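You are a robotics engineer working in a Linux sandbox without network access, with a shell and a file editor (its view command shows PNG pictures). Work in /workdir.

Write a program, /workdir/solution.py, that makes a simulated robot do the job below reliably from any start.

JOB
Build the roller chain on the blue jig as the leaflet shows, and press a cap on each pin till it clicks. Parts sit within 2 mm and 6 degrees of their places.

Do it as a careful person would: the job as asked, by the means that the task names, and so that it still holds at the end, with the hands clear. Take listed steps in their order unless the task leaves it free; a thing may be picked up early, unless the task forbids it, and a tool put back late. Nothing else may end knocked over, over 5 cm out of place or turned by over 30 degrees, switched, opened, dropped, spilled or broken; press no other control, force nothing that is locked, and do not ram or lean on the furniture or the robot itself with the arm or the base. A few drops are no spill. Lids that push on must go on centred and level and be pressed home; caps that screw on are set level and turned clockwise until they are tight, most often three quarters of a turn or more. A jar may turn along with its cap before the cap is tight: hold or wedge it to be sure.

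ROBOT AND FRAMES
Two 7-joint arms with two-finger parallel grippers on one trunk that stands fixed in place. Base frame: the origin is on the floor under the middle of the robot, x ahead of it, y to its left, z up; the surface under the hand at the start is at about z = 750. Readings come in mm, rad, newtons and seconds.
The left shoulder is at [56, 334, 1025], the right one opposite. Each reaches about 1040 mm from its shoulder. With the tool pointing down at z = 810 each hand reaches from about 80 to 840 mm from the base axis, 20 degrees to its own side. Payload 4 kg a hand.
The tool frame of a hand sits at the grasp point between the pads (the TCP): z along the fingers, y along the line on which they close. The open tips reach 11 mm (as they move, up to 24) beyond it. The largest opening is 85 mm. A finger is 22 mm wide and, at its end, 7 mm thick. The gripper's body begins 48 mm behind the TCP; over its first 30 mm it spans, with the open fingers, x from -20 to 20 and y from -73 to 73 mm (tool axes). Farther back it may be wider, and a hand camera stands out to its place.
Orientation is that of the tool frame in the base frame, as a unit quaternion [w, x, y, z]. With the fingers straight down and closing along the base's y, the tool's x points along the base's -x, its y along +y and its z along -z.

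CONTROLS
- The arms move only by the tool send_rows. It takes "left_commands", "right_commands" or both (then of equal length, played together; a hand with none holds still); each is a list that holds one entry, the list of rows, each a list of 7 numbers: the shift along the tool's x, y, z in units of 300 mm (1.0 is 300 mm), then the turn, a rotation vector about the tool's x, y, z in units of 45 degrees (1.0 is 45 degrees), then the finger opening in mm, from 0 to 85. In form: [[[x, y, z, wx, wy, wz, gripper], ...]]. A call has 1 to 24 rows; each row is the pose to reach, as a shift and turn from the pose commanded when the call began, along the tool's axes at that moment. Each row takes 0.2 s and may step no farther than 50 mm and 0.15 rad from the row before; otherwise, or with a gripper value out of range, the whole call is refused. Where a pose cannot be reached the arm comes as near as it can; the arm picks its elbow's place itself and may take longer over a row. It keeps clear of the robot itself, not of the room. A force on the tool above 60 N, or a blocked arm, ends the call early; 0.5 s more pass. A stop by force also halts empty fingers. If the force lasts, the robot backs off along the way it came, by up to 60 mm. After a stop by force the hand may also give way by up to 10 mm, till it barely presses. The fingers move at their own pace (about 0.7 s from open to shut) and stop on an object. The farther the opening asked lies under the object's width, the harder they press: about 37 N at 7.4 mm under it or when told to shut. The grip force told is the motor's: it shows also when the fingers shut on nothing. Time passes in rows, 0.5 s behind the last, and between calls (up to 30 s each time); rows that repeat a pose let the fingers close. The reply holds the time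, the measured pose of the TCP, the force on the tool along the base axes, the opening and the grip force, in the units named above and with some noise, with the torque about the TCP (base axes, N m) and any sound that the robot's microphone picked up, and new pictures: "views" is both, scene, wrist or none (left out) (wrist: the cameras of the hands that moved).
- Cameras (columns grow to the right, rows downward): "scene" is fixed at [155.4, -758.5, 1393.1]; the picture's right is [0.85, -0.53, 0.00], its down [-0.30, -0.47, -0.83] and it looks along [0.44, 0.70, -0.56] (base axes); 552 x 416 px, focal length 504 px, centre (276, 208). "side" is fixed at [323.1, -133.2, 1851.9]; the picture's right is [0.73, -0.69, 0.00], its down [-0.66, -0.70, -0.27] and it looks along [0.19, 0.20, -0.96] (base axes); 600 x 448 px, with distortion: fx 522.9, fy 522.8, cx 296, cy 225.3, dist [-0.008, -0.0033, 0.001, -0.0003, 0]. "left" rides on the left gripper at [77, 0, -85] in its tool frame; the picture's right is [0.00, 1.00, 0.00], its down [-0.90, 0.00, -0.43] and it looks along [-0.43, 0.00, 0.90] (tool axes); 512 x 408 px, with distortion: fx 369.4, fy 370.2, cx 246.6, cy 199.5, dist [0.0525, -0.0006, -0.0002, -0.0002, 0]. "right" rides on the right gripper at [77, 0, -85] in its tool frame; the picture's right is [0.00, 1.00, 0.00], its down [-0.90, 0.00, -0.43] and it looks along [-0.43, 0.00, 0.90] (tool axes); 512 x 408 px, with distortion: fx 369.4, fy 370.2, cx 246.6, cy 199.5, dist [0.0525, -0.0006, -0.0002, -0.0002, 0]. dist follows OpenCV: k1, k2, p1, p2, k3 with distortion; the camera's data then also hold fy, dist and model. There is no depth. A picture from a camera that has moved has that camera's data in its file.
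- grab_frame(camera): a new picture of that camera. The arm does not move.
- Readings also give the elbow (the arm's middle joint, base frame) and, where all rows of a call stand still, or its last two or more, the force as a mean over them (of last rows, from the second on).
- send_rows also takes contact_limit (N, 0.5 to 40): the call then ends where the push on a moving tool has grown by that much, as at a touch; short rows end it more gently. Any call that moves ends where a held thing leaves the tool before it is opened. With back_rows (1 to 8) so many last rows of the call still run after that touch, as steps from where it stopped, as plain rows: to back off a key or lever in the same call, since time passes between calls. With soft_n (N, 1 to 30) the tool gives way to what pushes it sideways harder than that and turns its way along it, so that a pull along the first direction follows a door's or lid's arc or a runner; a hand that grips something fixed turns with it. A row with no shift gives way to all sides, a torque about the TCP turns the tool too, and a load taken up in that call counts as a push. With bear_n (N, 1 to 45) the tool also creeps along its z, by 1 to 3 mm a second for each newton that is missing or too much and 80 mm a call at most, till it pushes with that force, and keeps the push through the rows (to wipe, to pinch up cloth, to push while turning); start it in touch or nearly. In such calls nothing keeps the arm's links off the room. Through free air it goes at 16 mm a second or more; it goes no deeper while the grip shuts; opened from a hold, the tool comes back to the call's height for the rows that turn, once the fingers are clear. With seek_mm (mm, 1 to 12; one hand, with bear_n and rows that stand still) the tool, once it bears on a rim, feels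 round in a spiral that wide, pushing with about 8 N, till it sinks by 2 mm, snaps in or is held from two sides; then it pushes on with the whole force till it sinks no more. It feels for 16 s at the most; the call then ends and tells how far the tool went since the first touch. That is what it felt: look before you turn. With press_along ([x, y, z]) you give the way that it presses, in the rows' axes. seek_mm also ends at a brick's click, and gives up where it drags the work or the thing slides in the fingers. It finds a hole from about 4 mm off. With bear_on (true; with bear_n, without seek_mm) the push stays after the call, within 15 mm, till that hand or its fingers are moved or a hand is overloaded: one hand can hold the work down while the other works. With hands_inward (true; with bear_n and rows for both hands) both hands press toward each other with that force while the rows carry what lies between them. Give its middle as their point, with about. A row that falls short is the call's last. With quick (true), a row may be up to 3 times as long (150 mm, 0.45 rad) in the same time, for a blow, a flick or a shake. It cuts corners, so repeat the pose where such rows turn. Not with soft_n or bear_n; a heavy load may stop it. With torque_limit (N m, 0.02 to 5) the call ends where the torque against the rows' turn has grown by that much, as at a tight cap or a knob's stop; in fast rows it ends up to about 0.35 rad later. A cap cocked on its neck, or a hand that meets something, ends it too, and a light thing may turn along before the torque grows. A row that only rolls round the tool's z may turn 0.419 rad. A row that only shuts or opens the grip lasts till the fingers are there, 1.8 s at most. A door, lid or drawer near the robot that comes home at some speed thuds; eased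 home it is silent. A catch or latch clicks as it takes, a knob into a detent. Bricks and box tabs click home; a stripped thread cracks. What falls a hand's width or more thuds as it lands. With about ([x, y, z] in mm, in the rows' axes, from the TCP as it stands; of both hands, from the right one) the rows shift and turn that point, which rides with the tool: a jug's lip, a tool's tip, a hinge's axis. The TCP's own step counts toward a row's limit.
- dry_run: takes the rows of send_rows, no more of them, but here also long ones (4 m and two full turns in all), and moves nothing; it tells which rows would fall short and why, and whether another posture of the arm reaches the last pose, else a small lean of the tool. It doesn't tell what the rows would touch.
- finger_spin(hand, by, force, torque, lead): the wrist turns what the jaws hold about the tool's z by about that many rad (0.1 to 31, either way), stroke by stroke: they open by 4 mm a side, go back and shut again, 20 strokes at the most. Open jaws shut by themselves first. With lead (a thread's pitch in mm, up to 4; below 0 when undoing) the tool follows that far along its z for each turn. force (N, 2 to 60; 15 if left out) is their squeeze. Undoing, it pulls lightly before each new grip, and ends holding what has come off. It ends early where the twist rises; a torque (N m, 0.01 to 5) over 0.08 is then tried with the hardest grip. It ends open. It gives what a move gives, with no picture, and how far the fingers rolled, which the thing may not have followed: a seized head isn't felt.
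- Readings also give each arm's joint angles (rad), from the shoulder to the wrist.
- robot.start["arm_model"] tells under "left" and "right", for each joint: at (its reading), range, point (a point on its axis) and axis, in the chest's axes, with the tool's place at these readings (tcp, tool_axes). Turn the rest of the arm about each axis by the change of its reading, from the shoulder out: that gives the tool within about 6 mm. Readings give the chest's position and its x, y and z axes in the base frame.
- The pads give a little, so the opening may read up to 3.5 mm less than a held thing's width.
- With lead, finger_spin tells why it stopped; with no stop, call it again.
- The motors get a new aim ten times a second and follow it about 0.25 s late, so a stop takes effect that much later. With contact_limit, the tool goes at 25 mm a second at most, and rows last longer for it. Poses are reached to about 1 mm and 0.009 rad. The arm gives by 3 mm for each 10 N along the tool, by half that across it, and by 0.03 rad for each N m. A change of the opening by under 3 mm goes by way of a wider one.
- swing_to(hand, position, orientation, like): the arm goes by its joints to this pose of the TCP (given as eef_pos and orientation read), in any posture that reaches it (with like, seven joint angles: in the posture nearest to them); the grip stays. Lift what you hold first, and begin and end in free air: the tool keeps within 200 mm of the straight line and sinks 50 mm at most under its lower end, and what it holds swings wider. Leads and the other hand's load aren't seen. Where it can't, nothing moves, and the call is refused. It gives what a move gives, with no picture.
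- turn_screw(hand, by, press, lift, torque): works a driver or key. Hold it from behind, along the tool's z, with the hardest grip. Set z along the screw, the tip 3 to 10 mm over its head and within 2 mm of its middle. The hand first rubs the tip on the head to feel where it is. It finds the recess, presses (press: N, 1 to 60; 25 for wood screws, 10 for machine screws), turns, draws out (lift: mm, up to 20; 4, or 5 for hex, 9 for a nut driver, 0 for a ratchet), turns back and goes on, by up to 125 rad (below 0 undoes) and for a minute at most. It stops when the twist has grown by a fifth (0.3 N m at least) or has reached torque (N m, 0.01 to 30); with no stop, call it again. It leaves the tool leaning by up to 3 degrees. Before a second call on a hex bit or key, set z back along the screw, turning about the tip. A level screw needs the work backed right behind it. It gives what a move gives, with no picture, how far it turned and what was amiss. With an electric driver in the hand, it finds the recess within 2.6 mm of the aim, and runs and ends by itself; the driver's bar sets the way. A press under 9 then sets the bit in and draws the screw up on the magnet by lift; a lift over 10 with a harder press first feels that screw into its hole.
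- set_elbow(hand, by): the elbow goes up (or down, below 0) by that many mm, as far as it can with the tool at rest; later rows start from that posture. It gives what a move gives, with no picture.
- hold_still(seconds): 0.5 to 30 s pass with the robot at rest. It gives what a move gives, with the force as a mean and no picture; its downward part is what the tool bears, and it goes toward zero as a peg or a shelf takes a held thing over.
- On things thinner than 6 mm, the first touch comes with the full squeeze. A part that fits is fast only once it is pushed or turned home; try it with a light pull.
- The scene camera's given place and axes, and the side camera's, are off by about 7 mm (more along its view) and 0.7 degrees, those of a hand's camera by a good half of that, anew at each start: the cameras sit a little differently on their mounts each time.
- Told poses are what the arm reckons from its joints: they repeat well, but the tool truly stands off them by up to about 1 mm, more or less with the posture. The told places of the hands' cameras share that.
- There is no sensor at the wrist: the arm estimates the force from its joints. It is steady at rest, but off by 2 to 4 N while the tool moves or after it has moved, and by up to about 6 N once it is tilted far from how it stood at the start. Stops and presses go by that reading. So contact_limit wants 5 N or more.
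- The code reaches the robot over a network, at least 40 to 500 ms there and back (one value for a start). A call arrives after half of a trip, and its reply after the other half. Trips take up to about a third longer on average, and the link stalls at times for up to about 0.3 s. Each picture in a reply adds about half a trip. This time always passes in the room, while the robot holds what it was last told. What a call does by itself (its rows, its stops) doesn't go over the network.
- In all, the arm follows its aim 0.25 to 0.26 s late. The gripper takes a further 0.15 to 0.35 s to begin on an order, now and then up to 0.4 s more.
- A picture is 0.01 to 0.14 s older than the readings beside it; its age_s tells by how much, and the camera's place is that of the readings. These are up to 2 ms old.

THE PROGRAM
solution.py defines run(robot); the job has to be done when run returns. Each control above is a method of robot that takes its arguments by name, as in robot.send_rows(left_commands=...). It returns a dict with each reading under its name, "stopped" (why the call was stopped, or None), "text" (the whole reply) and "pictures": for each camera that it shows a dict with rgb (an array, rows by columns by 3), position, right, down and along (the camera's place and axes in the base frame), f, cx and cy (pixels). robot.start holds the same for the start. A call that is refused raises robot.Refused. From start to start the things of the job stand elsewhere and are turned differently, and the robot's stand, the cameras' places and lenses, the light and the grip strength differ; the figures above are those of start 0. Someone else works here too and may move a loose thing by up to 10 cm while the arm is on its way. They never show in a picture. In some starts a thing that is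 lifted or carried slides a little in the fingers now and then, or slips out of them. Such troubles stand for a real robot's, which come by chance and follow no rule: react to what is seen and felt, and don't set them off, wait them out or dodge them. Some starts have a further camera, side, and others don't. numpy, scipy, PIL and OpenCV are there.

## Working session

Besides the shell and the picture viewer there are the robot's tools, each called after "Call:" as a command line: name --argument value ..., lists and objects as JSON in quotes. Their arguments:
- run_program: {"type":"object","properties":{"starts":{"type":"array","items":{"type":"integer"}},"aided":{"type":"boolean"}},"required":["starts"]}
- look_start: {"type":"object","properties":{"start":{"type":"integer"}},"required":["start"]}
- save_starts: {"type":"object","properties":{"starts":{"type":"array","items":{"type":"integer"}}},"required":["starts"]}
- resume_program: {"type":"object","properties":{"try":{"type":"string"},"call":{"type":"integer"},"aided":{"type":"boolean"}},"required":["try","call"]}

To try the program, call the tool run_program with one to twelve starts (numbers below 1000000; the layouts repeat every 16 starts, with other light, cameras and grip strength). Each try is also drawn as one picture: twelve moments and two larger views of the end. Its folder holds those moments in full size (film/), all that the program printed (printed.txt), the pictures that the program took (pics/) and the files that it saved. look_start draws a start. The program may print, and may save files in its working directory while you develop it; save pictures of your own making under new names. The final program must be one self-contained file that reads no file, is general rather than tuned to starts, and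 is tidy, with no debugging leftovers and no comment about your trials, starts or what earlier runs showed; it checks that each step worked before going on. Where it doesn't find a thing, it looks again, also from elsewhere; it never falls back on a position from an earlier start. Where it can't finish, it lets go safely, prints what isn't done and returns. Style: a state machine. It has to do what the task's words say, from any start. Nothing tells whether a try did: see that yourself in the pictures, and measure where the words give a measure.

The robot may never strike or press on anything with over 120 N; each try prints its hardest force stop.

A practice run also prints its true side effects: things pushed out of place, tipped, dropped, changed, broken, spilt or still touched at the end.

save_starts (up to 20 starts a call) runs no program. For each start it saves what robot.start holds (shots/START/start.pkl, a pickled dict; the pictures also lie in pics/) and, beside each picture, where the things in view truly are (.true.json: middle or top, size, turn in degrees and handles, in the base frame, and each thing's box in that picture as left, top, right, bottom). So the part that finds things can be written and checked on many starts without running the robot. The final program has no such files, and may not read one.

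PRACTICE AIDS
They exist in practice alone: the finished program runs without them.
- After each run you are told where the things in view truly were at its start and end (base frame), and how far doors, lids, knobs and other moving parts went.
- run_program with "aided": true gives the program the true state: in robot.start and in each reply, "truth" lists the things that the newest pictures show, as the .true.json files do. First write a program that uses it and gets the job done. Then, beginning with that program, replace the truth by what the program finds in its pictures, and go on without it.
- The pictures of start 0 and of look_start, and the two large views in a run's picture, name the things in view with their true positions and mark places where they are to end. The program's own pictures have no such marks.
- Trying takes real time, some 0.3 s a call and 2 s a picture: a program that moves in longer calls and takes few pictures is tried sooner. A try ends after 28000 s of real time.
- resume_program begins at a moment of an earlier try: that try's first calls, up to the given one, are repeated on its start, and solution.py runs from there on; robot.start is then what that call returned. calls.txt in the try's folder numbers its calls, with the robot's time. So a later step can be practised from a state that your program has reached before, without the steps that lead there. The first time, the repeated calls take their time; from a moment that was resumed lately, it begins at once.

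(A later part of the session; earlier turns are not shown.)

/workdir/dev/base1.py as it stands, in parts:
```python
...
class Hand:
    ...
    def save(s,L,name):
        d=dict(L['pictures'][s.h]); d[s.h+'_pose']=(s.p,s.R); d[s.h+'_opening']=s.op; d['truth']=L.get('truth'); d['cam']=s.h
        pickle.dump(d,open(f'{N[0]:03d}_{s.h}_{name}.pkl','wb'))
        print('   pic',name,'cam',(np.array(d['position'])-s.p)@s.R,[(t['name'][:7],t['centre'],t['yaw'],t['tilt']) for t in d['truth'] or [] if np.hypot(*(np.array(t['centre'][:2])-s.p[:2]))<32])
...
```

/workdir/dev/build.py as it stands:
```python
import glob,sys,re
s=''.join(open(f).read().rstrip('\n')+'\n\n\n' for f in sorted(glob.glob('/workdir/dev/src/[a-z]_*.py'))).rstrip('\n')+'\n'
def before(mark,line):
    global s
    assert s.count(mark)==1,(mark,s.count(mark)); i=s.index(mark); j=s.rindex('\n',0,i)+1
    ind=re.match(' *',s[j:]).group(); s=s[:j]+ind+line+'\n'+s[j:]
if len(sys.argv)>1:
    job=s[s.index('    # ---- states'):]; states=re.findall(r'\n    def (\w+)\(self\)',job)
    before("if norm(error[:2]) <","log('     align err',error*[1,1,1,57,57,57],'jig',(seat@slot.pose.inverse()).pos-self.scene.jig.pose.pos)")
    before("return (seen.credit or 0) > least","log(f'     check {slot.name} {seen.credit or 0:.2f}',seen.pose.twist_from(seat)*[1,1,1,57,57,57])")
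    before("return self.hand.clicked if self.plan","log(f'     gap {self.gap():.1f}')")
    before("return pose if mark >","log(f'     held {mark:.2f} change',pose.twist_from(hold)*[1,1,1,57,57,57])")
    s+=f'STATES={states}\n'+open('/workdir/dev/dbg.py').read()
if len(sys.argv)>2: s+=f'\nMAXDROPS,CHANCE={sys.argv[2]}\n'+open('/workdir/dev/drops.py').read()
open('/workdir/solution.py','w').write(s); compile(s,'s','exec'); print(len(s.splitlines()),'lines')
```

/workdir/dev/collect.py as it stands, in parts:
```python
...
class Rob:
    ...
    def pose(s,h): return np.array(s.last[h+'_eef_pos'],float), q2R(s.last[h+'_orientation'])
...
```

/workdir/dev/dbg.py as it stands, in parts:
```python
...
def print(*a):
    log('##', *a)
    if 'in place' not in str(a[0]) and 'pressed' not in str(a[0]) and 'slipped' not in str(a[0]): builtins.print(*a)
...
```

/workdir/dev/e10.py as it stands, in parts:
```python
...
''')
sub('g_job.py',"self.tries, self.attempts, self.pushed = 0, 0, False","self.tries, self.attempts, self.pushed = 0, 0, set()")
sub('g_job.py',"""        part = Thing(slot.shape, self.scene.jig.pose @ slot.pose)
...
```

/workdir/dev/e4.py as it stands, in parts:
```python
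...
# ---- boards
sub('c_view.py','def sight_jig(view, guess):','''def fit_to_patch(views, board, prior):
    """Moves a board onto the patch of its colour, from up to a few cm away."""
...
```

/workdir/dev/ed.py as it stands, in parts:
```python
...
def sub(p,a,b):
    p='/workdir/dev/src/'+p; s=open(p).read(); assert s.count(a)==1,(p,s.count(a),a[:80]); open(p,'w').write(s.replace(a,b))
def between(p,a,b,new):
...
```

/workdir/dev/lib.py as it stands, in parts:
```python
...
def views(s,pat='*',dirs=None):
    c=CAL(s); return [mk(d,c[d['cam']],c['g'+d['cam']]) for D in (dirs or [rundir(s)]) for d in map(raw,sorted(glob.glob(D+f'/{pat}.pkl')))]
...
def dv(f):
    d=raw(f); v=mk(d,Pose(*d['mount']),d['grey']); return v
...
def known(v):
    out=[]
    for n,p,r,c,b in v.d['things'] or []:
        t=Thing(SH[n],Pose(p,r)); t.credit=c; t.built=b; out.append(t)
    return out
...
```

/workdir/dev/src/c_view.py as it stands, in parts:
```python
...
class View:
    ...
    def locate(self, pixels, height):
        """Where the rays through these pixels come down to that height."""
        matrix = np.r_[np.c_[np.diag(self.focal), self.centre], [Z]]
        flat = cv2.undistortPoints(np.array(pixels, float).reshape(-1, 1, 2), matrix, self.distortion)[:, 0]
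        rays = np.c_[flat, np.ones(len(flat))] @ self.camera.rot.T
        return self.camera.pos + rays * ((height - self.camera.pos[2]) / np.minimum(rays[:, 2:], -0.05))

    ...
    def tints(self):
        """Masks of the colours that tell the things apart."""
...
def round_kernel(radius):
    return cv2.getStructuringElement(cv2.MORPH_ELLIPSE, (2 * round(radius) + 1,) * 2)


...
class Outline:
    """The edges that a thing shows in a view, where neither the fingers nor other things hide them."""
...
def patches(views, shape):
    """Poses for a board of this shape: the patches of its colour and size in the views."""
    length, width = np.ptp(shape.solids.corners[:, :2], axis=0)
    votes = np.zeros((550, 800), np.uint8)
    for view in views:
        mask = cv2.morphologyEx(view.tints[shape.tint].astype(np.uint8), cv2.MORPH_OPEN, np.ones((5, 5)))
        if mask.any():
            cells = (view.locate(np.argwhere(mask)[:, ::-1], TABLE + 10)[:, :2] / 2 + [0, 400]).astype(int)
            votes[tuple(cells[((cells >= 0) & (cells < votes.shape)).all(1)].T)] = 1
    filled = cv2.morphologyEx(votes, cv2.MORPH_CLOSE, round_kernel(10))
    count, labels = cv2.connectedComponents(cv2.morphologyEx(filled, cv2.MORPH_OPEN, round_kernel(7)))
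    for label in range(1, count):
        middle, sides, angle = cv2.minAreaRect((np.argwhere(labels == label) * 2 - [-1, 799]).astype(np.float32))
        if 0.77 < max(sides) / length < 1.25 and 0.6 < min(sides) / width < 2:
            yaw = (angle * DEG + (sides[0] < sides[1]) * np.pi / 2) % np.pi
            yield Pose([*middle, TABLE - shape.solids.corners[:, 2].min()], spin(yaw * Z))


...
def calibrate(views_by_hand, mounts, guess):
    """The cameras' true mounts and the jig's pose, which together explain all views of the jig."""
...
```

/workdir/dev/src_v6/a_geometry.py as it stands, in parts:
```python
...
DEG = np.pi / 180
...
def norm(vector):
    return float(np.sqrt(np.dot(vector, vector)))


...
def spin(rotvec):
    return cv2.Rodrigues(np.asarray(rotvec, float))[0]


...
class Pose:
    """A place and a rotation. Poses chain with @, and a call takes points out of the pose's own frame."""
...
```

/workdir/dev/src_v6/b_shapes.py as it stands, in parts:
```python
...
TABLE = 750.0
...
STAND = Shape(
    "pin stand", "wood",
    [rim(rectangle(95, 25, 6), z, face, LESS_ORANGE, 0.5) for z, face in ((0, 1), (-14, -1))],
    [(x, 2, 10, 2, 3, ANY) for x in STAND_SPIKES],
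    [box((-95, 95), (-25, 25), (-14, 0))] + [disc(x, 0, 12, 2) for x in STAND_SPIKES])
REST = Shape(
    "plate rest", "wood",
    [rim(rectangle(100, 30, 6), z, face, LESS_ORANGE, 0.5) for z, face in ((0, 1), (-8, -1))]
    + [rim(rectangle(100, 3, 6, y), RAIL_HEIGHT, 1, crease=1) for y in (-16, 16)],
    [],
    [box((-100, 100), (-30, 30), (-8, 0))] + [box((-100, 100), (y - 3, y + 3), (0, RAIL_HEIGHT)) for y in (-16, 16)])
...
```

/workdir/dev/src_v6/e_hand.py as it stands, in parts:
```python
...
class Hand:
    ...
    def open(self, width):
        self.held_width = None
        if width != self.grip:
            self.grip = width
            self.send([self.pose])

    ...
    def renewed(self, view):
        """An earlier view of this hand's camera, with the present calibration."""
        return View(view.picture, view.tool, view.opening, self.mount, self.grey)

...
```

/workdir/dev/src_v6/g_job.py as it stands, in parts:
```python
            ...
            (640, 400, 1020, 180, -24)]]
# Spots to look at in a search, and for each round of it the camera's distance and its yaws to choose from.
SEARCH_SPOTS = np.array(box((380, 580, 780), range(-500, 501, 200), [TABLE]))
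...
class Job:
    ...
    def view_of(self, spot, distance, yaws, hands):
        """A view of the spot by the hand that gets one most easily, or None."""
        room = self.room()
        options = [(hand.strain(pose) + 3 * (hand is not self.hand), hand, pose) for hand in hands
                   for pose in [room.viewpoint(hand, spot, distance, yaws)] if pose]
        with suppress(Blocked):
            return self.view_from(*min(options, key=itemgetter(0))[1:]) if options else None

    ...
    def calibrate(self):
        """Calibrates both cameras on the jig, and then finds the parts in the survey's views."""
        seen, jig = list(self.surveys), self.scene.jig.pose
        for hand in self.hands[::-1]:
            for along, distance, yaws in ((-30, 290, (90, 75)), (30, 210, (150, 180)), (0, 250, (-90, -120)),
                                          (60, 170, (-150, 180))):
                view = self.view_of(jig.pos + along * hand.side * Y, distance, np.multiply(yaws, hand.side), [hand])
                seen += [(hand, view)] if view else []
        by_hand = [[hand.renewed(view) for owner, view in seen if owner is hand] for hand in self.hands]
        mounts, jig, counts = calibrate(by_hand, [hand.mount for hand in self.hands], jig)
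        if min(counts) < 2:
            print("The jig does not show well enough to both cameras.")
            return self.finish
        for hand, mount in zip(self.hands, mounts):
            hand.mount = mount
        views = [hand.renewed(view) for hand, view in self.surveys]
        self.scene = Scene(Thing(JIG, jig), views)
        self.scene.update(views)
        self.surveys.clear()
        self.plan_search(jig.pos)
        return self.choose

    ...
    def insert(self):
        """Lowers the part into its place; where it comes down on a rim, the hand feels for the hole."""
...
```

```bash
cd /workdir/dev; cat > /tmp/e.py <<'EOF'
import sys; sys.path.insert(0,'/workdir/dev')
from ed import *
sub('g_job.py','''# Spots to look at in a search,''','''# Rounds of views for calibrating: how far along the jig to aim, the camera's distance and its yaws to choose from.
JIG_VIEWS = [[(-30, 290, (90, 75)), (30, 210, (150, 180)), (0, 250, (-90, -120)), (60, 170, (-150, 180))],
             [(0, 320, (0, 30)), (60, 260, (-30, -60)), (-20, 240, (30, 60))]]
# Spots to look at in a search,''')
sub('g_job.py','''        seen, jig = list(self.surveys), self.scene.jig.pose
        for hand in self.hands[::-1]:
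            for along, distance, yaws in ((-30, 290, (90, 75)), (30, 210, (150, 180)), (0, 250, (-90, -120)),
                                          (60, 170, (-150, 180))):
                view = self.view_of(jig.pos + along * hand.side * Y, distance, np.multiply(yaws, hand.side), [hand])
                seen += [(hand, view)] if view else []
        by_hand = [[hand.renewed(view) for owner, view in seen if owner is hand] for hand in self.hands]
        mounts, jig, counts = calibrate(by_hand, [hand.mount for hand in self.hands], jig)
        if min(counts) < 2:
''','''        seen, guess = list(self.surveys), self.scene.jig.pose
        for aims in JIG_VIEWS:
            for hand, (along, distance, yaws) in product(self.hands[::-1], aims):
                view = self.view_of(guess.pos + along * hand.side * Y, distance, np.multiply(yaws, hand.side), [hand])
                seen += [(hand, view)] if view else []
            by_hand = [[hand.renewed(view) for owner, view in seen if owner is hand] for hand in self.hands]
            mounts, jig, counts = calibrate(by_hand, [hand.mount for hand in self.hands], guess)
            if min(counts) > 3:
                break
        if min(counts) < 2:
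''')
sub('c_view.py','''    """Poses for a board of this shape: the patches of its colour and size in the views."""''','''    """Poses for a board of this shape: the patches of its colour and size, with gaps filled and spurs cut off."""''')
EOF
python3 /tmp/e.py; export OMP_NUM_THREADS=1 OPENBLAS_NUM_THREADS=1; timeout 550 python3 t10.py | cut -c1-220
```

```text
0 t 2.7 11.4 [('pin s', [600.4, 310.0], 0.68), ('plate', [650.6, -274.3], 0.51)]
   link 0.64/1 0.63/1 0.60/1 cap 0.82/1 0.81/1 0.80/1 0.78/1 plate 0.70/1 0.68/1 0.58/0 0.48/1 pin 0.69/0 0.69/1 0.59/1 0.58/1
1 t 2.7 10.3 [('pin s', [599.4, 209.6], 0.72), ('plate', [634.6, -390.1], 0.43)]
   link 0.65/1 0.59/1 0.57/1 cap 0.76/1 0.72/1 0.70/1 0.69/1 plate 0.59/1 0.59/1 0.57/1 0.49/1 pin 0.61/0 0.60/2T94 0.54/1 0.53/1
2 t 2.5 9.7 [('pin s', [501.9, 221.1], 0.66), ('plate', [585.1, -344.4], 0.5)]
   link 0.68/0 0.66/0 0.63/0 cap 0.81/1 0.79/1 0.79/1 0.76/1 plate 0.66/1 0.66/0 0.62/1 0.59/1 pin 0.71/0 0.67/1 0.57/1 0.56/1
3 t 2.5 9.9 [('pin s', [549.7, 210.3], 0.68), ('plate', [671.9, -362.3], 0.48)]
   link 0.66/0 0.61/1 0.61/0 cap 0.79/1 0.78/1 0.75/0 0.75/1 plate 0.70/0 0.70/0 0.68/1 0.54/0 pin 0.62/1 0.56/0 0.51/0 0.44/0
4 t 2.3 8.5 [('plate', [467.9, -374.0], 0.47), ('pin s', [499.1, 259.7], 0.68)]
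   link 0.66/0 0.64/1 0.59/1 cap 0.82/0 0.82/0 0.81/1 0.80/0 plate 0.72/1 0.68/1 0.66/1 0.65/1 pin 0.68/0 0.54/1 0.54/1 0.49/1
5 t 2.5 9.9 [('plate', [560.8, -337.2], 0.4), ('pin s', [599.2, 309.8], 0.63)]
   link 0.70/1 0.63/1 0.62/0 cap 0.84/1 0.79/1 0.78/1 0.76/1 plate 0.67/0 0.66/1 0.65/1 0.63/1 pin 0.71/1 0.62/0 0.60/0 0.57/0
6 t 2.4 9.0 [('plate', [450.6, -258.6], 0.46), ('pin s', [548.7, 259.6], 0.7)]
   link 0.65/1 0.61/1 0.57/2 cap 0.84/1 0.83/1 0.82/1 0.81/1 plate 0.67/1 0.62/0 0.51/1 0.50/0 pin 0.61/1 0.59/1 0.53/0 0.52/1
7 t 2.5 9.3 [('plate', [566.7, -294.0], 0.48), ('pin s', [600.0, 259.9], 0.64)]
   link 0.69/1 0.68/1 0.65/1 cap 0.85/1 0.82/1 0.82/1 0.81/1 plate 0.72/0 0.67/1 0.65/1 0.63/1 pin 0.74/0 0.62/0 0.62/1 0.60/0
8 t 2.6 10.1 [('pin s', [600.6, 260.9], 0.68), ('plate', [619.8, -321.5], 0.45)]
   link 0.71/1 0.67/2 0.58/1 cap 0.85/1 0.83/1 0.83/2 0.83/2 plate 0.73/2 0.68/1 0.66/1 0.58/2 pin 0.69/2 0.66/1 0.61/1 0.56/1
9 t 2.4 8.9 [('plate', [559.9, -450.4], 0.47), ('pin s', [549.2, 160.3], 0.71)]
   link 0.76/0 0.72/1 0.70/0 cap 0.86/0 0.84/0 0.84/1 0.82/1 plate 0.71/0 0.71/1 0.70/1 0.54/0 pin 0.67/1 0.62/1 0.62/1 0.60/1
11 t 2.8 10.2 [('pin s', [598.6, 210.0], 0.72), ('plate', [670.9, -394.8], 0.47)]
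   link 0.68/2 0.68/1 0.62/1 cap 0.82/1 0.81/1 0.80/1 0.80/0 plate 0.74/0 0.70/0 0.70/1 0.69/1 pin 0.73/1 0.63/1 0.62/1 0.61/1
12 t 2.4 9.3 [('plate', [410.3, -400.2], 0.46), ('pin s', [499.7, 210.1], 0.64)]
   link 0.67/1 0.62/1 0.58/1 cap 0.76/1 0.75/2 0.73/1 0.72/1 plate 0.57/0 0.56/1 0.52/2 0.44/1 pin 0.64/0 0.57/1 0.52/1 0.51/1
13 t 2.6 10.8 [('plate', [551.0, -359.2], 0.44), ('pin s', [550.3, 260.1], 0.6)]
   link 0.66/1 0.64/1 0.62/1 cap 0.82/1 0.80/0 0.79/1 0.78/0 plate 0.69/0 0.68/0 0.67/1 0.67/1 pin 0.68/1 0.67/1 0.60/0 0.52/1
14 t 2.5 10.3 [('plate', [387.5, -196.1], 0.7), ('pin s', [501.7, 310.0], 0.61)]
   link 0.63/2 0.62/1 0.61/2 cap 0.84/1 0.84/1 0.84/1 0.84/1 plate 0.62/1 0.61/1 0.52/1 0.50/0 pin 0.65/1 0.61/2 0.60/1 0.55/1
15 t 2.6 9.9 [('pin s', [549.9, 309.5], 0.72), ('plate', [576.5, -315.5], 0.49)]
   link 0.71/1 0.70/0 0.68/1 cap 0.83/1 0.83/1 0.83/1 0.82/1 plate 0.71/1 0.71/1 0.67/1 0.67/1 pin 0.72/1 0.72/1 0.68/0 0.57/1
```

```bash
cd /workdir/dev; grep -l "follow_boards" t*.py; for f in $(grep -l "follow_boards" t*.py); do echo "== $f"; cat $f; done; cat fuzz.py | head -60; cat ev.py
```

```text
from lib import *
import traceback, warnings
warnings.simplefilter('error',RuntimeWarning)
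cv2.setNumThreads(1)
rng=np.random.default_rng(int(sys.argv[1])); T0=time.time()
files=[f for f in glob.glob('/workdir/runs/0[12][089]_start*/*.pkl') if 'survey' not in f and 'calibrate' not in f and os.path.basename(f)[0].isdigit()]
n=0
while time.time()-T0<float(sys.argv[2]):
    f=files[rng.integers(len(files))]; n+=1; stage='load'; t0=time.time()
    try:
        v=dv(f); sc=scene_of(v); H=hands_of(int(rng.integers(16)))
        if not sc.loose: continue
        J=Job.__new__(Job); J.scene,J.hands,J.failed_poses,J.trouble_spots=sc,H,[],[]
        for p in sc.loose:
            if rng.random()<.3:
                rot=Rotation.random(random_state=rng).as_matrix()
                if rng.random()<.6: rot=settled(p.shape,rot)[0].rot
                near=sc.things()[rng.integers(len(sc.things()))].pose.pos if rng.random()<.6 else v.locate(v.centre,TABLE)[0]
                p.pose=Pose([*(near[:2]+rng.normal(0,30,2)),TABLE-(p.shape.solids.corners@rot[2]).min()+rng.choice([0,0,0,12])],rot)
        p=sc.loose[rng.integers(len(sc.loose))]
        stage='plan'
        if J.open_slots():
            J.plan_for(p); J.tries=0; J.plan=None; stage='choose'; J.choose()
        stage='update'
        sc.update([v] if rng.random()<.9 else [],p.shape,p if rng.random()<.5 else None)
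        stage='held'
        if v.d['hold']: held_pose(v,p.shape,Pose(*v.d['hold'])@Pose().nudged(rng.normal(0,1,6)*[5,5,5,.3,.3,.3]))
        stage='seated'
        sc.seated(SLOTS[rng.integers(15)],[v],LIKELY)
        if time.time()-t0>60: print('SLOW',f,round(time.time()-t0),flush=True)
    except Exception:
        print(n,stage,f,traceback.format_exc()[-500:],flush=True)
print('done',n)
"""compact event log with the truth after each update: ev.py RUN [from to]"""
import sys,re,glob,pickle,numpy as np
run=sys.argv[1]; L=open(f'/workdir/runs/{run}/log.txt').read().split('\n'); a,b=(map(int,sys.argv[2:4]) if len(sys.argv)>2 else (0,1e9))
NM={'pin':'chain pin','plate':'outer plate','link':'roller link','cap':'retaining cap'}; pic=0; shape=None; pos=None; line=''; last=None
def flush():
    global line
    if line and not re.fullmatch(r'\d+ LOOK \S+ \S+ c\S+( \d+u)?( G[\d.]+)? ok',line): print(line[:int(sys.argv[4]) if len(sys.argv)>4 else 330])
    line=''
def sq(s): return re.sub(r'\[ *(.*?) *\]',lambda m:'['+','.join(x.rstrip('.') for x in m.group(1).split())+']',s)
st=''
for i,l in enumerate(L):
    m=re.match(r'  (\d+) pic',l)
    if m: pic=int(m.group(1))
    if re.match('[A-Z_]+ ',l): st=l.split()[0]
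    if not a<=pic<=b: continue
    if l.startswith('LOOK'):
        flush(); m=re.match(r'LOOK (\w+)\[(.*?)\](\S+) (\w) pick .* cost (.*)',l); shape=m.group(1); pos=np.array(m.group(2).split(),float); line=f"{pic} LOOK {shape}{sq('['+m.group(2)+']')}{m.group(3)} {m.group(4)} c{m.group(5)}"
    elif l.startswith('PRACTICE'): line+=' DROP'+l.split()[3]; pos=np.array(re.search(r'\[(.*)\]',l).group(1).split(),float)
    elif l.startswith('DRAG'):
        p=[np.array(x.split(),float) for x in re.findall(r'(?:pick|put) \[(.*?)\]',l)]; line+=f' DRAG{sq(str((p[1]-p[0])[:2].round()))}'
    elif st=='GRASP' and ' op' in l and L[i+1].startswith('CARRY'): line+=' G'+re.search(r'op([\d.]+)',l).group(1)
    elif st=='GRASP' and L[i+1].startswith(('LOOK','CHOOSE')): line+=' MISSGRIP'
    elif l.startswith(('SET_DOWN','PUT_ASIDE','PUSH','UNBLOCK','SEARCH','FINISH','Traceback')) or l.startswith('LOSE') and 'DROP' not in line: line+=' '+l.split()[0]
    elif 'seek' in l: line+=' seek'
    elif l.startswith('## ') and ('in place' in l or 'pressed' in l): line+=' ok'
    elif 'heard: ' in l and 'pop' in l: line+=' POP'
    elif l.startswith('END'): line+=' '+l
    elif l.startswith('     update') and pos is not None:
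        ch=sq(re.sub(r'     update \S+','',l)).strip(); t=float(l.split()[1][:-1]); line+=f' {pic}u'+(f'({t:.0f}s)' if t>15 else '')
        if ch:
            d=pickle.load(open(glob.glob(f'/workdir/runs/{run}/{pic:03d}_*.pkl')[0],'rb')); T=[t for t in d['truth'] or [] if t['name']==NM[shape]]
            m=re.search(r'\+'+shape+r'\[(.*?)\]',ch); q=np.array(m.group(1).split(','),float) if m else pos
            t=min(T,key=lambda t:np.linalg.norm(t['centre']-q)) if T else None; tt=t and f"T{sq(str(np.array(t['centre'])))}y{t['yaw']:.0f}t{t['tilt']}"
            line+=' '+ch+(f' {tt}' if tt!=last else ''); last=tt
flush()
```

```bash
cd /workdir/dev; cat > t42.py <<'EOF'
from lib import *
cv2.setNumThreads(1)
def old(views, shape):
    length, width = np.ptp(shape.solids.corners[:, :2], axis=0)
    votes = np.zeros((550, 800), np.uint8)
    for view in views:
        mask = cv2.morphologyEx(view.tints[shape.tint].astype(np.uint8), cv2.MORPH_OPEN, np.ones((5, 5)))
        if mask.any():
            cells = (view.locate(np.argwhere(mask)[:, ::-1], TABLE + 10)[:, :2] / 2 + [0, 400]).astype(int)
            votes[tuple(cells[((cells >= 0) & (cells < votes.shape)).all(1)].T)] = 1
    count, labels = cv2.connectedComponents(cv2.dilate(votes, round_kernel(10)))
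    for label in range(1, count):
        cells = np.argwhere((labels == label) & (votes > 0))
        middle, sides, angle = cv2.minAreaRect((cells * 2 - [-1, 799]).astype(np.float32))
        if -45 < max(sides) - length < 50 and -20 < min(sides) - width < 40:
            yaw = (angle * DEG + (sides[0] < sides[1]) * np.pi / 2) % np.pi
            yield Pose([*middle, TABLE - shape.solids.corners[:, 2].min()], spin(yaw * Z))
from collections import Counter
C=Counter(); E={}
rng=np.random.default_rng(0)
F=sorted(f for f in glob.glob('/workdir/runs/0[12][089]_start*/*_look.pkl'))
pairs=[(a,b) for a,b in zip(F,F[1:]) if os.path.dirname(a)==os.path.dirname(b) and int(os.path.basename(b)[:3])==int(os.path.basename(a)[:3])+1]
print(len(pairs))
for k in rng.permutation(len(pairs))[:260]:
    V=[dv(f) for f in pairs[k]]; B=[t for t in known(V[0]) if t.shape in(REST,STAND)]
    for name,fn in(('old',old),('new',patches)):
        P=list(fn(V,REST))
        for b in B:
            if max(Outline(v,b).share for v in V)<.2: continue
            d=min([norm((p.pos-b.pose.pos)[:2]) for p in P],default=999)
            C[name,b.shape.name,d<40]+=1
            if d<40: E.setdefault((name,b.shape.name),[]).append(d)
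for k in sorted(C): print(k,C[k])
for k in E: print(k,np.percentile(E[k],[50,90,100]))
EOF
export OMP_NUM_THREADS=1 OPENBLAS_NUM_THREADS=1; timeout 550 python3 t42.py
```

```text
4
('new', 'pin stand', True) 2
('old', 'pin stand', True) 2
('old', 'pin stand') [1.61 1.83 1.88]
('new', 'pin stand') [2.76 3.47 3.65]
```

```bash
cd /workdir/dev; ls ../runs | tr '\n' ' ' | cut -c1-1500; ls ../runs/018_start0 2>/dev/null| head -40 | tr '\n' ' '; ls ../runs/019*/ | head -60 | tr '\n' ' '
```

```text
002_start1 003_start0 004_start0 005_start0 005_start1 005_start2 005_start3 006_start0 006_start1 006_start2 006_start3 007_start10 007_start11 007_start12 007_start13 007_start14 007_start15 007_start4 007_start5 007_start6 007_start7 007_start8 007_start9 008_start0 009_start0 010_start0 011_start0 012_start3 012_start4 012_start6 013_start0 013_start1 013_start10 013_start2 013_start5 013_start6 014_start0 014_start1 014_start10 014_start12 014_start15 014_start6 015_start17 015_start18 015_start20 015_start7 016_start11 016_start13 016_start14 016_start16 016_start8 016_start9 017_start22 017_start23 017_start24 017_start25 017_start26 017_start27 018_start16 018_start3 018_start8 018_start9 019_start0 019_start1 019_start2 019_start4 019_start5 019_start6 020_start0 020_start10 020_start12 020_start13 020_start15 020_start7 021_start11 021_start12 021_start14 021_start15 022_start11 023_start28 023_start29 023_start30 023_start31 023_start32 023_start33 024_start34 024_start35 024_start36 024_start37 024_start38 024_start39 025_start37 026_start37 027_start15 027_start2 027_start5 027_start8 028_start40 028_start41 028_start42 028_start43 028_start44 028_start45 
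../runs/019_start0/: 003_survey.pkl 005_survey.pkl 007_survey.pkl 009_survey.pkl 011_survey.pkl 014_survey.pkl 016_survey.pkl 018_survey.pkl 020_survey.pkl 022_survey.pkl 024_calibrate.pkl 026_calibrate.pkl 028_calibrate.pkl 030_calibrate.pkl 033_calibrate.pkl 035_calibrate.pkl 037_calibrate.pkl 039_calibrate.pkl 041_look.pkl 043_look.pkl 049_align.pkl 051_align.pkl 057_check.pkl 059_look.pkl 061_look.pkl 067_align.pkl 069_align.pkl 075_check.pkl 077_look.pkl 079_look.pkl 085_align.pkl 087_align.pkl 094_check.pkl 096_look.pkl 098_look.pkl 1000_search.pkl 1002_search.pkl 1004_search.pkl 1006_search.pkl 1009_search.pkl 1011_search.pkl 1013_search.pkl 1015_search.pkl 1018_search.pkl 1020_search.pkl 1023_search.pkl 1025_search.pkl 1028_search.pkl 1031_search.pkl 1033_search.pkl 1035_search.pkl 1037_search.pkl 1039_search.pkl 1041_search.pkl 1045_search.pkl 1047_search.pkl 1049_search.pkl 1052_search.pkl 1054_search.pkl 
```

```bash
cd /workdir/dev; sed -i "s/\[:3\])==int(os.path.basename(a)\[:3\])+1\]/.split('_')[0])==int(os.path.basename(a).split('_')[0])+2]/" t42.py; grep -n pairs= t42.py; export OMP_NUM_THREADS=1 OPENBLAS_NUM_THREADS=1; timeout 550 python3 t42.py
```

```text
22:pairs=[(a,b) for a,b in zip(F,F[1:]) if os.path.dirname(a)==os.path.dirname(b) and int(os.path.basename(b).split('_')[0])==int(os.path.basename(a).split('_')[0])+2]
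679
('new', 'pin stand', False) 34
('new', 'pin stand', True) 38
('new', 'plate rest', False) 32
('new', 'plate rest', True) 59
('old', 'pin stand', False) 35
('old', 'pin stand', True) 37
('old', 'plate rest', False) 27
('old', 'plate rest', True) 64
('old', 'plate rest') [ 3.66 20.36 36.5 ]
('new', 'plate rest') [ 2.53 20.19 22.64]
('old', 'pin stand') [ 2.3   9.72 18.92]
('new', 'pin stand') [ 3.72 21.8  39.79]
```

```bash
cd /workdir/dev; python3 build.py; python3 lint.py; cp ../solution.py good_029.py; rm -rf src_v7; cp -r src src_v7; df -h /workdir | tail -1
```

```text
1812 lines
unused global run
/dev/vda        252G  9.5G   72G  12% /
```

Call:
run_program --starts '[56,46,47,48,49,50]'

```text
start 56: the program ran to its end; ended at 652 s after 365 calls; force stops 0; side effects: none; picture: runs/029_start56/film.png
truly, at the start (base frame, mm): chain pin middle [671.0, 39.0, 786.0], turned -180.0 degrees; outer plate middle [621.0, -241.0, 770.0], turned -2.0 degrees; chain pin middle [781.0, 360.0, 774.0], turned 153.0 degrees; outer plate middle [620.0, -295.0, 770.0], turned -2.0 degrees; chain pin middle [644.0, 260.0, 774.0], turned -45.0 degrees; outer plate middle [618.0, -349.0, 770.0], turned -2.0 degrees; chain pin middle [532.0, 355.0, 774.0], turned 21.0 degrees; outer plate middle [617.0, -403.0, 770.0], turned -2.0 degrees; roller link middle [733.0, 148.0, 765.0], turned 0.0 degrees; roller link middle [506.0, -50.0, 765.0], turned -14.0 degrees; roller link middle [782.0, -137.0, 765.0], turned -102.0 degrees; retaining cap middle [453.0, -176.0, 755.0], turned -111.0 degrees; retaining cap middle [766.0, -240.0, 755.0], turned -142.0 degrees; retaining cap middle [463.0, -293.0, 755.0], turned 0.0 degrees; retaining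 cap middle [673.0, -507.0, 755.0], turned -121.0 degrees; plate rest middle [619.0, -322.0, 759.0], turned -92.0 degrees
truly, at the end (base frame, mm): chain pin middle [640.0, 35.0, 786.0], turned 180.0 degrees; outer plate middle [640.0, -90.0, 768.0], turned 90.0 degrees; chain pin middle [640.0, -115.0, 786.0], turned 123.0 degrees; outer plate middle [641.0, 10.0, 768.0], turned 90.0 degrees; chain pin middle [640.0, -15.0, 786.0], turned -60.0 degrees; outer plate middle [641.0, -90.0, 803.0], turned 90.0 degrees; chain pin middle [640.0, -65.0, 786.0], turned -9.0 degrees; outer plate middle [640.0, 10.0, 803.0], turned 90.0 degrees; roller link middle [640.0, 60.0, 786.0], turned -90.0 degrees; roller link middle [640.0, -140.0, 786.0], turned 90.0 degrees; roller link middle [640.0, -40.0, 786.0], turned -90.0 degrees; retaining cap middle [640.0, -115.0, 811.0], turned -111.0 degrees; retaining cap middle [640.0, -65.0, 811.0], turned -142.0 degrees; retaining cap middle [640.0, -15.0, 811.0], turned 28.0 degrees; retaining cap middle [640.0, 35.0, 811.0], turned -77.0 degrees; vee block middle [400.0, -700.0, 771.0], turned 0.0 degrees
pin 4 is in place
pin 3 is in place
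pin 2 is in place
pin 1 is in place
lower plate 1 is in place
lower plate 2 is in place
roller link 1 is in place
roller link 3 is in place
A link slipped out of the fingers.
roller link 2 is in place
upper plate 1 is in place
upper plate 2 is in place
cap 1 is in place
cap 2 is in place
cap 3 is in place
cap 4 is in place
cap 1 is pressed home
cap 2 is pressed home
cap 3 is pressed home
cap 4 is pressed home
The chain is built and all four caps have clicked.

start 46: the program ran to its end; ended at 546 s after 358 calls; force stops 0; side effects: none; picture: runs/029_start46/film.png
truly, at the start (base frame, mm): chain pin middle [451.0, 74.0, 774.0], turned -102.0 degrees; outer plate middle [395.0, -116.0, 770.0], turned -5.0 degrees; chain pin middle [402.0, 369.0, 774.0], turned 101.0 degrees; outer plate middle [389.0, -170.0, 770.0], turned -5.0 degrees; chain pin middle [718.0, 169.0, 774.0], turned 108.0 degrees; outer plate middle [384.0, -224.0, 770.0], turned -5.0 degrees; chain pin middle [490.0, -60.0, 774.0], turned 33.0 degrees; outer plate middle [379.0, -277.0, 770.0], turned -5.0 degrees; roller link middle [649.0, 425.0, 765.0], turned 10.0 degrees; roller link middle [711.0, 257.0, 765.0], turned 98.0 degrees; roller link middle [643.0, 206.0, 765.0], turned -107.0 degrees; retaining cap middle [396.0, 173.0, 755.0], turned 84.0 degrees; retaining cap middle [434.0, -50.0, 755.0], turned 45.0 degrees; retaining cap middle [618.0, 59.0, 755.0], turned 156.0 degrees; retaining cap middle [643.0, -276.0, 755.0], turned 47.0 degrees; plate rest middle [387.0, -197.0, 759.0], turned -95.0 degrees
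truly, at the end (base frame, mm): chain pin middle [540.0, 35.0, 786.0], turned -103.0 degrees; outer plate middle [540.0, 60.0, 768.0], turned 89.0 degrees; chain pin middle [540.0, -15.0, 786.0], turned 101.0 degrees; outer plate middle [540.0, 60.0, 803.0], turned 90.0 degrees; chain pin middle [540.0, 85.0, 786.0], turned 107.0 degrees; outer plate middle [540.0, -40.0, 768.0], turned 90.0 degrees; chain pin middle [540.0, -65.0, 786.0], turned 31.0 degrees; outer plate middle [540.0, -40.0, 803.0], turned 90.0 degrees; roller link middle [540.0, -90.0, 786.0], turned -90.0 degrees; roller link middle [540.0, 110.0, 786.0], turned 90.0 degrees; roller link middle [540.0, 10.0, 786.0], turned 90.0 degrees; retaining cap middle [540.0, 85.0, 811.0], turned 83.0 degrees; retaining cap middle [540.0, -65.0, 811.0], turned 73.0 degrees; retaining cap middle [540.0, 35.0, 811.0], turned 156.0 degrees; retaining cap middle [540.0, -15.0, 811.0], turned 47.0 degrees; vee block middle [300.0, -650.0, 771.0], turned 0.0 degrees
pin 3 is in place
pin 4 is in place
pin 1 is in place
pin 2 is in place
lower plate 2 is in place
lower plate 1 is in place
roller link 2 is in place
roller link 3 is in place
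roller link 1 is in place
upper plate 2 is in place
upper plate 1 is in place
cap 3 is in place
cap 1 is in place
cap 4 is in place
cap 2 is in place
cap 1 is pressed home
cap 2 is pressed home
cap 3 is pressed home
cap 4 is pressed home
The chain is built and all four caps have clicked.

start 47: the program ran to its end; ended at 534 s after 358 calls; force stops 0; side effects: none; picture: runs/029_start47/film.png
truly, at the start (base frame, mm): chain pin middle [772.0, 251.0, 774.0], turned 39.0 degrees; outer plate middle [572.0, -234.0, 770.0], turned 3.0 degrees; chain pin middle [498.0, 184.0, 774.0], turned 46.0 degrees; outer plate middle [575.0, -288.0, 770.0], turned 3.0 degrees; chain pin middle [572.0, 39.0, 786.0], turned 30.0 degrees; outer plate middle [578.0, -342.0, 770.0], turned 3.0 degrees; chain pin middle [516.0, -19.0, 774.0], turned 133.0 degrees; outer plate middle [581.0, -396.0, 770.0], turned 3.0 degrees; roller link middle [626.0, 371.0, 765.0], turned -92.0 degrees; roller link middle [426.0, 185.0, 765.0], turned 59.0 degrees; roller link middle [663.0, 86.0, 765.0], turned -1.0 degrees; retaining cap middle [516.0, -148.0, 755.0], turned 52.0 degrees; retaining cap middle [711.0, -51.0, 755.0], turned 179.0 degrees; retaining cap middle [465.0, -346.0, 755.0], turned -17.0 degrees; retaining cap middle [412.0, -239.0, 755.0], turned -104.0 degrees; pin stand middle [550.0, 310.0, 763.0], turned -90.0 degrees
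truly, at the end (base frame, mm): chain pin middle [590.0, -65.0, 786.0], turned 38.0 degrees; outer plate middle [590.0, -40.0, 768.0], turned 90.0 degrees; chain pin middle [590.0, 85.0, 786.0], turned 46.0 degrees; outer plate middle [590.0, -40.0, 803.0], turned 90.0 degrees; chain pin middle [590.0, 35.0, 786.0], turned 30.0 degrees; outer plate middle [590.0, 60.0, 768.0], turned 89.0 degrees; chain pin middle [590.0, -15.0, 786.0], turned 134.0 degrees; outer plate middle [590.0, 60.0, 803.0], turned 90.0 degrees; roller link middle [590.0, 110.0, 786.0], turned 90.0 degrees; roller link middle [591.0, -90.0, 786.0], turned 90.0 degrees; roller link middle [590.0, 10.0, 786.0], turned -90.0 degrees; retaining cap middle [590.0, -65.0, 811.0], turned 52.0 degrees; retaining cap middle [590.0, -15.0, 811.0], turned 177.0 degrees; retaining cap middle [590.0, 85.0, 811.0], turned 46.0 degrees; retaining cap middle [590.0, 35.0, 811.0], turned -101.0 degrees; vee block middle [350.0, -650.0, 771.0], turned 0.0 degrees
pin 3 is in place
pin 2 is in place
pin 4 is in place
pin 1 is in place
lower plate 1 is in place
lower plate 2 is in place
roller link 2 is in place
roller link 1 is in place
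roller link 3 is in place
upper plate 1 is in place
upper plate 2 is in place
cap 2 is in place
cap 1 is in place
cap 3 is in place
cap 4 is in place
cap 1 is pressed home
cap 2 is pressed home
cap 3 is pressed home
cap 4 is pressed home
The chain is built and all four caps have clicked.

start 48: the program ran to its end; ended at 661 s after 388 calls; force stops 0; side effects: none; picture: runs/029_start48/film.png
truly, at the start (base frame, mm): chain pin middle [544.0, 379.0, 774.0], turned -107.0 degrees; outer plate middle [637.0, -195.0, 770.0], turned 10.0 degrees; chain pin middle [797.0, 142.0, 774.0], turned 79.0 degrees; outer plate middle [647.0, -248.0, 770.0], turned 10.0 degrees; chain pin middle [717.0, 266.0, 774.0], turned 118.0 degrees; outer plate middle [656.0, -302.0, 770.0], turned 10.0 degrees; chain pin middle [774.0, 9.0, 774.0], turned -17.0 degrees; outer plate middle [666.0, -355.0, 770.0], turned 10.0 degrees; roller link middle [425.0, 152.0, 765.0], turned 74.0 degrees; roller link middle [749.0, 76.0, 765.0], turned -99.0 degrees; roller link middle [736.0, -174.0, 765.0], turned 78.0 degrees; retaining cap middle [720.0, 218.0, 755.0], turned 159.0 degrees; retaining cap middle [724.0, 162.0, 755.0], turned -104.0 degrees; retaining cap middle [593.0, -445.0, 755.0], turned 119.0 degrees; retaining cap middle [528.0, -300.0, 755.0], turned -139.0 degrees; pin stand middle [600.0, 310.0, 763.0], turned -90.0 degrees
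truly, at the end (base frame, mm): outer plate middle [640.0, -40.0, 768.0], turned 90.0 degrees; chain pin middle [640.0, 85.0, 786.0], turned 79.0 degrees; outer plate middle [640.0, -40.0, 803.0], turned 90.0 degrees; chain pin middle [640.0, 35.0, 786.0], turned 118.0 degrees; outer plate middle [640.0, 60.0, 768.0], turned 90.0 degrees; chain pin middle [640.0, -15.0, 786.0], turned -17.0 degrees; outer plate middle [640.0, 60.0, 803.0], turned 90.0 degrees; roller link middle [640.0, 110.0, 786.0], turned 90.0 degrees; roller link middle [640.0, 10.0, 786.0], turned -90.0 degrees; roller link middle [640.0, -90.0, 786.0], turned 90.0 degrees; retaining cap middle [640.0, 35.0, 811.0], turned 154.0 degrees; retaining cap middle [640.0, 85.0, 811.0], turned -104.0 degrees; retaining cap middle [640.0, -15.0, 811.0], turned 134.0 degrees; retaining cap middle [640.0, -65.0, 811.0], turned -141.0 degrees; vee block middle [400.0, -650.0, 771.0], turned 0.0 degrees; setting pin middle [490.0, -680.0, 756.0], turned 0.0 degrees
pin 2 is in place
pin 4 is in place
pin 3 is in place
pin 1 is in place
lower plate 1 is in place
lower plate 2 is in place
roller link 1 is in place
roller link 3 is in place
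roller link 2 is in place
upper plate 1 is in place
upper plate 2 is in place
cap 4 is in place
cap 3 is in place
cap 1 is in place
cap 2 is in place
cap 1 is pressed home
cap 2 is pressed home
cap 3 is pressed home
cap 4 is pressed home
The chain is built and all four caps have clicked.

start 49: the program ran to its end; ended at 716 s after 405 calls; force stops 0; side effects: none; picture: runs/029_start49/film.png
truly, at the start (base frame, mm): chain pin middle [664.0, -72.0, 786.0], turned -141.0 degrees; outer plate middle [644.0, -309.0, 770.0], turned -6.0 degrees; chain pin middle [733.0, 326.0, 774.0], turned -42.0 degrees; outer plate middle [638.0, -363.0, 770.0], turned -6.0 degrees; chain pin middle [716.0, -124.0, 757.0], turned 100.0 degrees; outer plate middle [632.0, -416.0, 770.0], turned -6.0 degrees; chain pin middle [806.0, 243.0, 774.0], turned -179.0 degrees; outer plate middle [626.0, -470.0, 770.0], turned -6.0 degrees; roller link middle [498.0, -24.0, 765.0], turned 15.0 degrees; roller link middle [680.0, 161.0, 765.0], turned 103.0 degrees; roller link middle [839.0, 156.0, 765.0], turned -132.0 degrees; retaining cap middle [772.0, -281.0, 755.0], turned -68.0 degrees; retaining cap middle [719.0, -451.0, 755.0], turned -106.0 degrees; retaining cap middle [510.0, -526.0, 755.0], turned -107.0 degrees; retaining cap middle [492.0, -231.0, 755.0], turned 42.0 degrees; plate rest middle [635.0, -389.0, 759.0], turned -96.0 degrees
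truly, at the end (base frame, mm): chain pin middle [640.0, -15.0, 786.0], turned -143.0 degrees; outer plate middle [640.0, -140.0, 768.0], turned 90.0 degrees; chain pin middle [640.0, -65.0, 786.0], turned -73.0 degrees; outer plate middle [640.0, -40.0, 803.0], turned 90.0 degrees; chain pin middle [640.0, -165.0, 786.0], turned -99.0 degrees; outer plate middle [640.0, -40.0, 768.0], turned 90.0 degrees; chain pin middle [640.0, -115.0, 786.0], turned 151.0 degrees; outer plate middle [641.0, -140.0, 803.0], turned 90.0 degrees; roller link middle [640.0, -90.0, 786.0], turned 90.0 degrees; roller link middle [640.0, 10.0, 786.0], turned 90.0 degrees; roller link middle [641.0, -190.0, 786.0], turned -90.0 degrees; retaining cap middle [640.0, -15.0, 811.0], turned -68.0 degrees; retaining cap middle [640.0, -115.0, 811.0], turned -105.0 degrees; retaining cap middle [640.0, -65.0, 811.0], turned -86.0 degrees; retaining cap middle [640.0, -165.0, 811.0], turned 41.0 degrees; plate rest middle [635.0, -389.0, 759.0], turned -96.0 degrees
pin 4 is in place
pin 3 is in place
pin 2 is in place
pin 1 is in place
lower plate 1 is in place
lower plate 2 is in place
roller link 2 is in place
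roller link 3 is in place
roller link 1 is in place
upper plate 1 is in place
upper plate 2 is in place
cap 1 is in place
cap 4 is in place
cap 2 is in place
cap 3 is in place
cap 1 is pressed home
cap 2 is pressed home
cap 3 is pressed home
cap 4 is pressed home
The chain is built and all four caps have clicked.

start 50: the program ran to its end; ended at 572 s after 374 calls; force stops 0; side effects: none; picture: runs/029_start50/film.png
truly, at the start (base frame, mm): chain pin middle [429.0, 170.0, 774.0], turned -145.0 degrees; outer plate middle [620.0, -270.0, 770.0], turned -25.0 degrees; chain pin middle [520.0, 208.0, 788.0], turned -43.0 degrees; outer plate middle [596.0, -319.0, 770.0], turned -25.0 degrees; chain pin middle [535.0, 354.0, 774.0], turned -43.0 degrees; outer plate middle [573.0, -368.0, 770.0], turned -25.0 degrees; chain pin middle [403.0, -108.0, 774.0], turned -137.0 degrees; outer plate middle [550.0, -417.0, 770.0], turned -25.0 degrees; roller link middle [574.0, 133.0, 765.0], turned 90.0 degrees; roller link middle [663.0, 211.0, 765.0], turned 136.0 degrees; roller link middle [417.0, -25.0, 765.0], turned 167.0 degrees; retaining cap middle [622.0, -499.0, 755.0], turned -155.0 degrees; retaining cap middle [612.0, -176.0, 755.0], turned 31.0 degrees; retaining cap middle [482.0, -433.0, 755.0], turned 129.0 degrees; retaining cap middle [468.0, -154.0, 755.0], turned 15.0 degrees; pin stand middle [502.0, 221.0, 763.0], turned -88.0 degrees
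truly, at the end (base frame, mm): chain pin middle [540.0, -65.0, 786.0], turned -145.0 degrees; outer plate middle [540.0, -40.0, 803.0], turned 90.0 degrees; chain pin middle [540.0, -15.0, 786.0], turned -42.0 degrees; outer plate middle [540.0, -40.0, 768.0], turned 90.0 degrees; chain pin middle [540.0, -115.0, 786.0], turned -58.0 degrees; outer plate middle [540.0, -140.0, 803.0], turned 90.0 degrees; chain pin middle [540.0, -165.0, 786.0], turned -137.0 degrees; outer plate middle [540.0, -140.0, 768.0], turned 90.0 degrees; roller link middle [540.0, -90.0, 786.0], turned 90.0 degrees; roller link middle [540.0, -190.0, 786.0], turned 90.0 degrees; roller link middle [540.0, 10.0, 786.0], turned 90.0 degrees; retaining cap middle [540.0, -15.0, 811.0], turned -141.0 degrees; retaining cap middle [540.0, -165.0, 811.0], turned 31.0 degrees; retaining cap middle [540.0, -115.0, 811.0], turned 131.0 degrees; retaining cap middle [540.0, -65.0, 811.0], turned 13.0 degrees; plate rest middle [585.0, -344.0, 759.0], turned -115.0 degrees
pin 4 is in place
pin 3 is in place
pin 2 is in place
pin 1 is in place
lower plate 2 is in place
lower plate 1 is in place
roller link 3 is in place
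roller link 2 is in place
roller link 1 is in place
upper plate 2 is in place
upper plate 1 is in place
cap 3 is in place
cap 1 is in place
cap 2 is in place
cap 4 is in place
cap 1 is pressed home
cap 2 is pressed home
cap 3 is pressed home
cap 4 is pressed home
The chain is built and all four caps have clicked.
```

View /workdir/runs/029_start48/film.png

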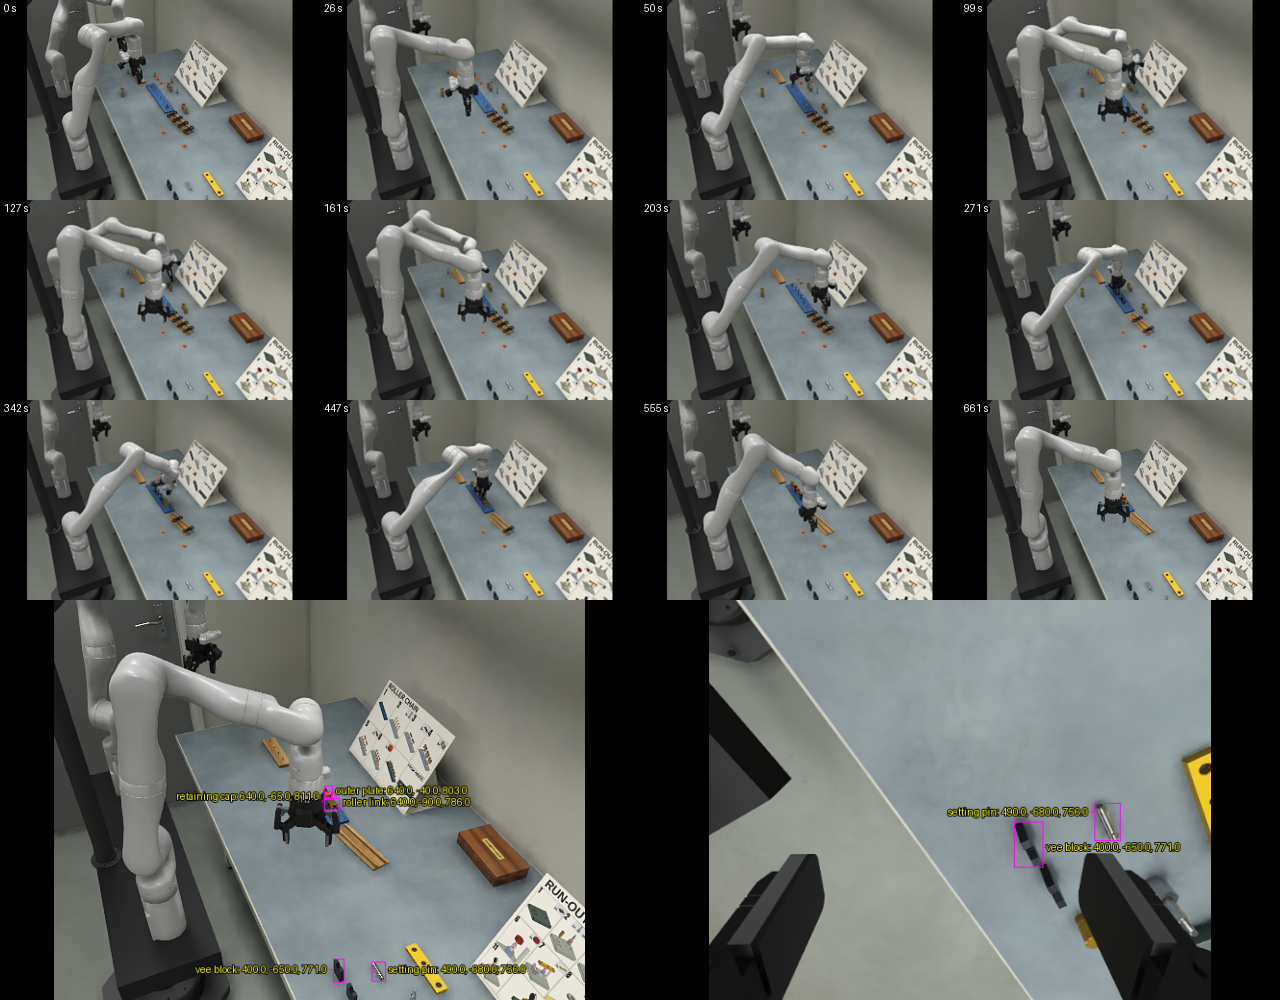

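```bash
cd /workdir/runs/029_start48; ls pics | tail -12; tail -5 calls.txt | cut -c1-200; cd /workdir/dev; python3 - <<'EOF'
from PIL import Image
import glob
F=[f for f in sorted(glob.glob('/workdir/runs/029_start48/pics/*.png')) if f[:-4].split('_')[-1] in('left','right')][-4:]
W=Image.new('RGB',(1024,816))
for k,f in enumerate(F): W.paste(Image.open(f).convert('RGB'),(k%2*512,k//2*408))
W.save('/workdir/pics/a.png'); print(F)
EOF
```

```text
386_right.json
386_right.png
392_right.json
392_right.png
401_right.json
401_right.png
411_right.json
411_right.png
420_right.json
420_right.png
431_left.json
431_left.png
384 652.9 s send_rows
385 654.6 s send_rows
386 654.8 s grab_frame
387 658.7 s send_rows
388 660.4 s send_rows
['/workdir/runs/029_start48/pics/401_right.png', '/workdir/runs/029_start48/pics/411_right.png', '/workdir/runs/029_start48/pics/420_right.png', '/workdir/runs/029_start48/pics/431_left.png']
```

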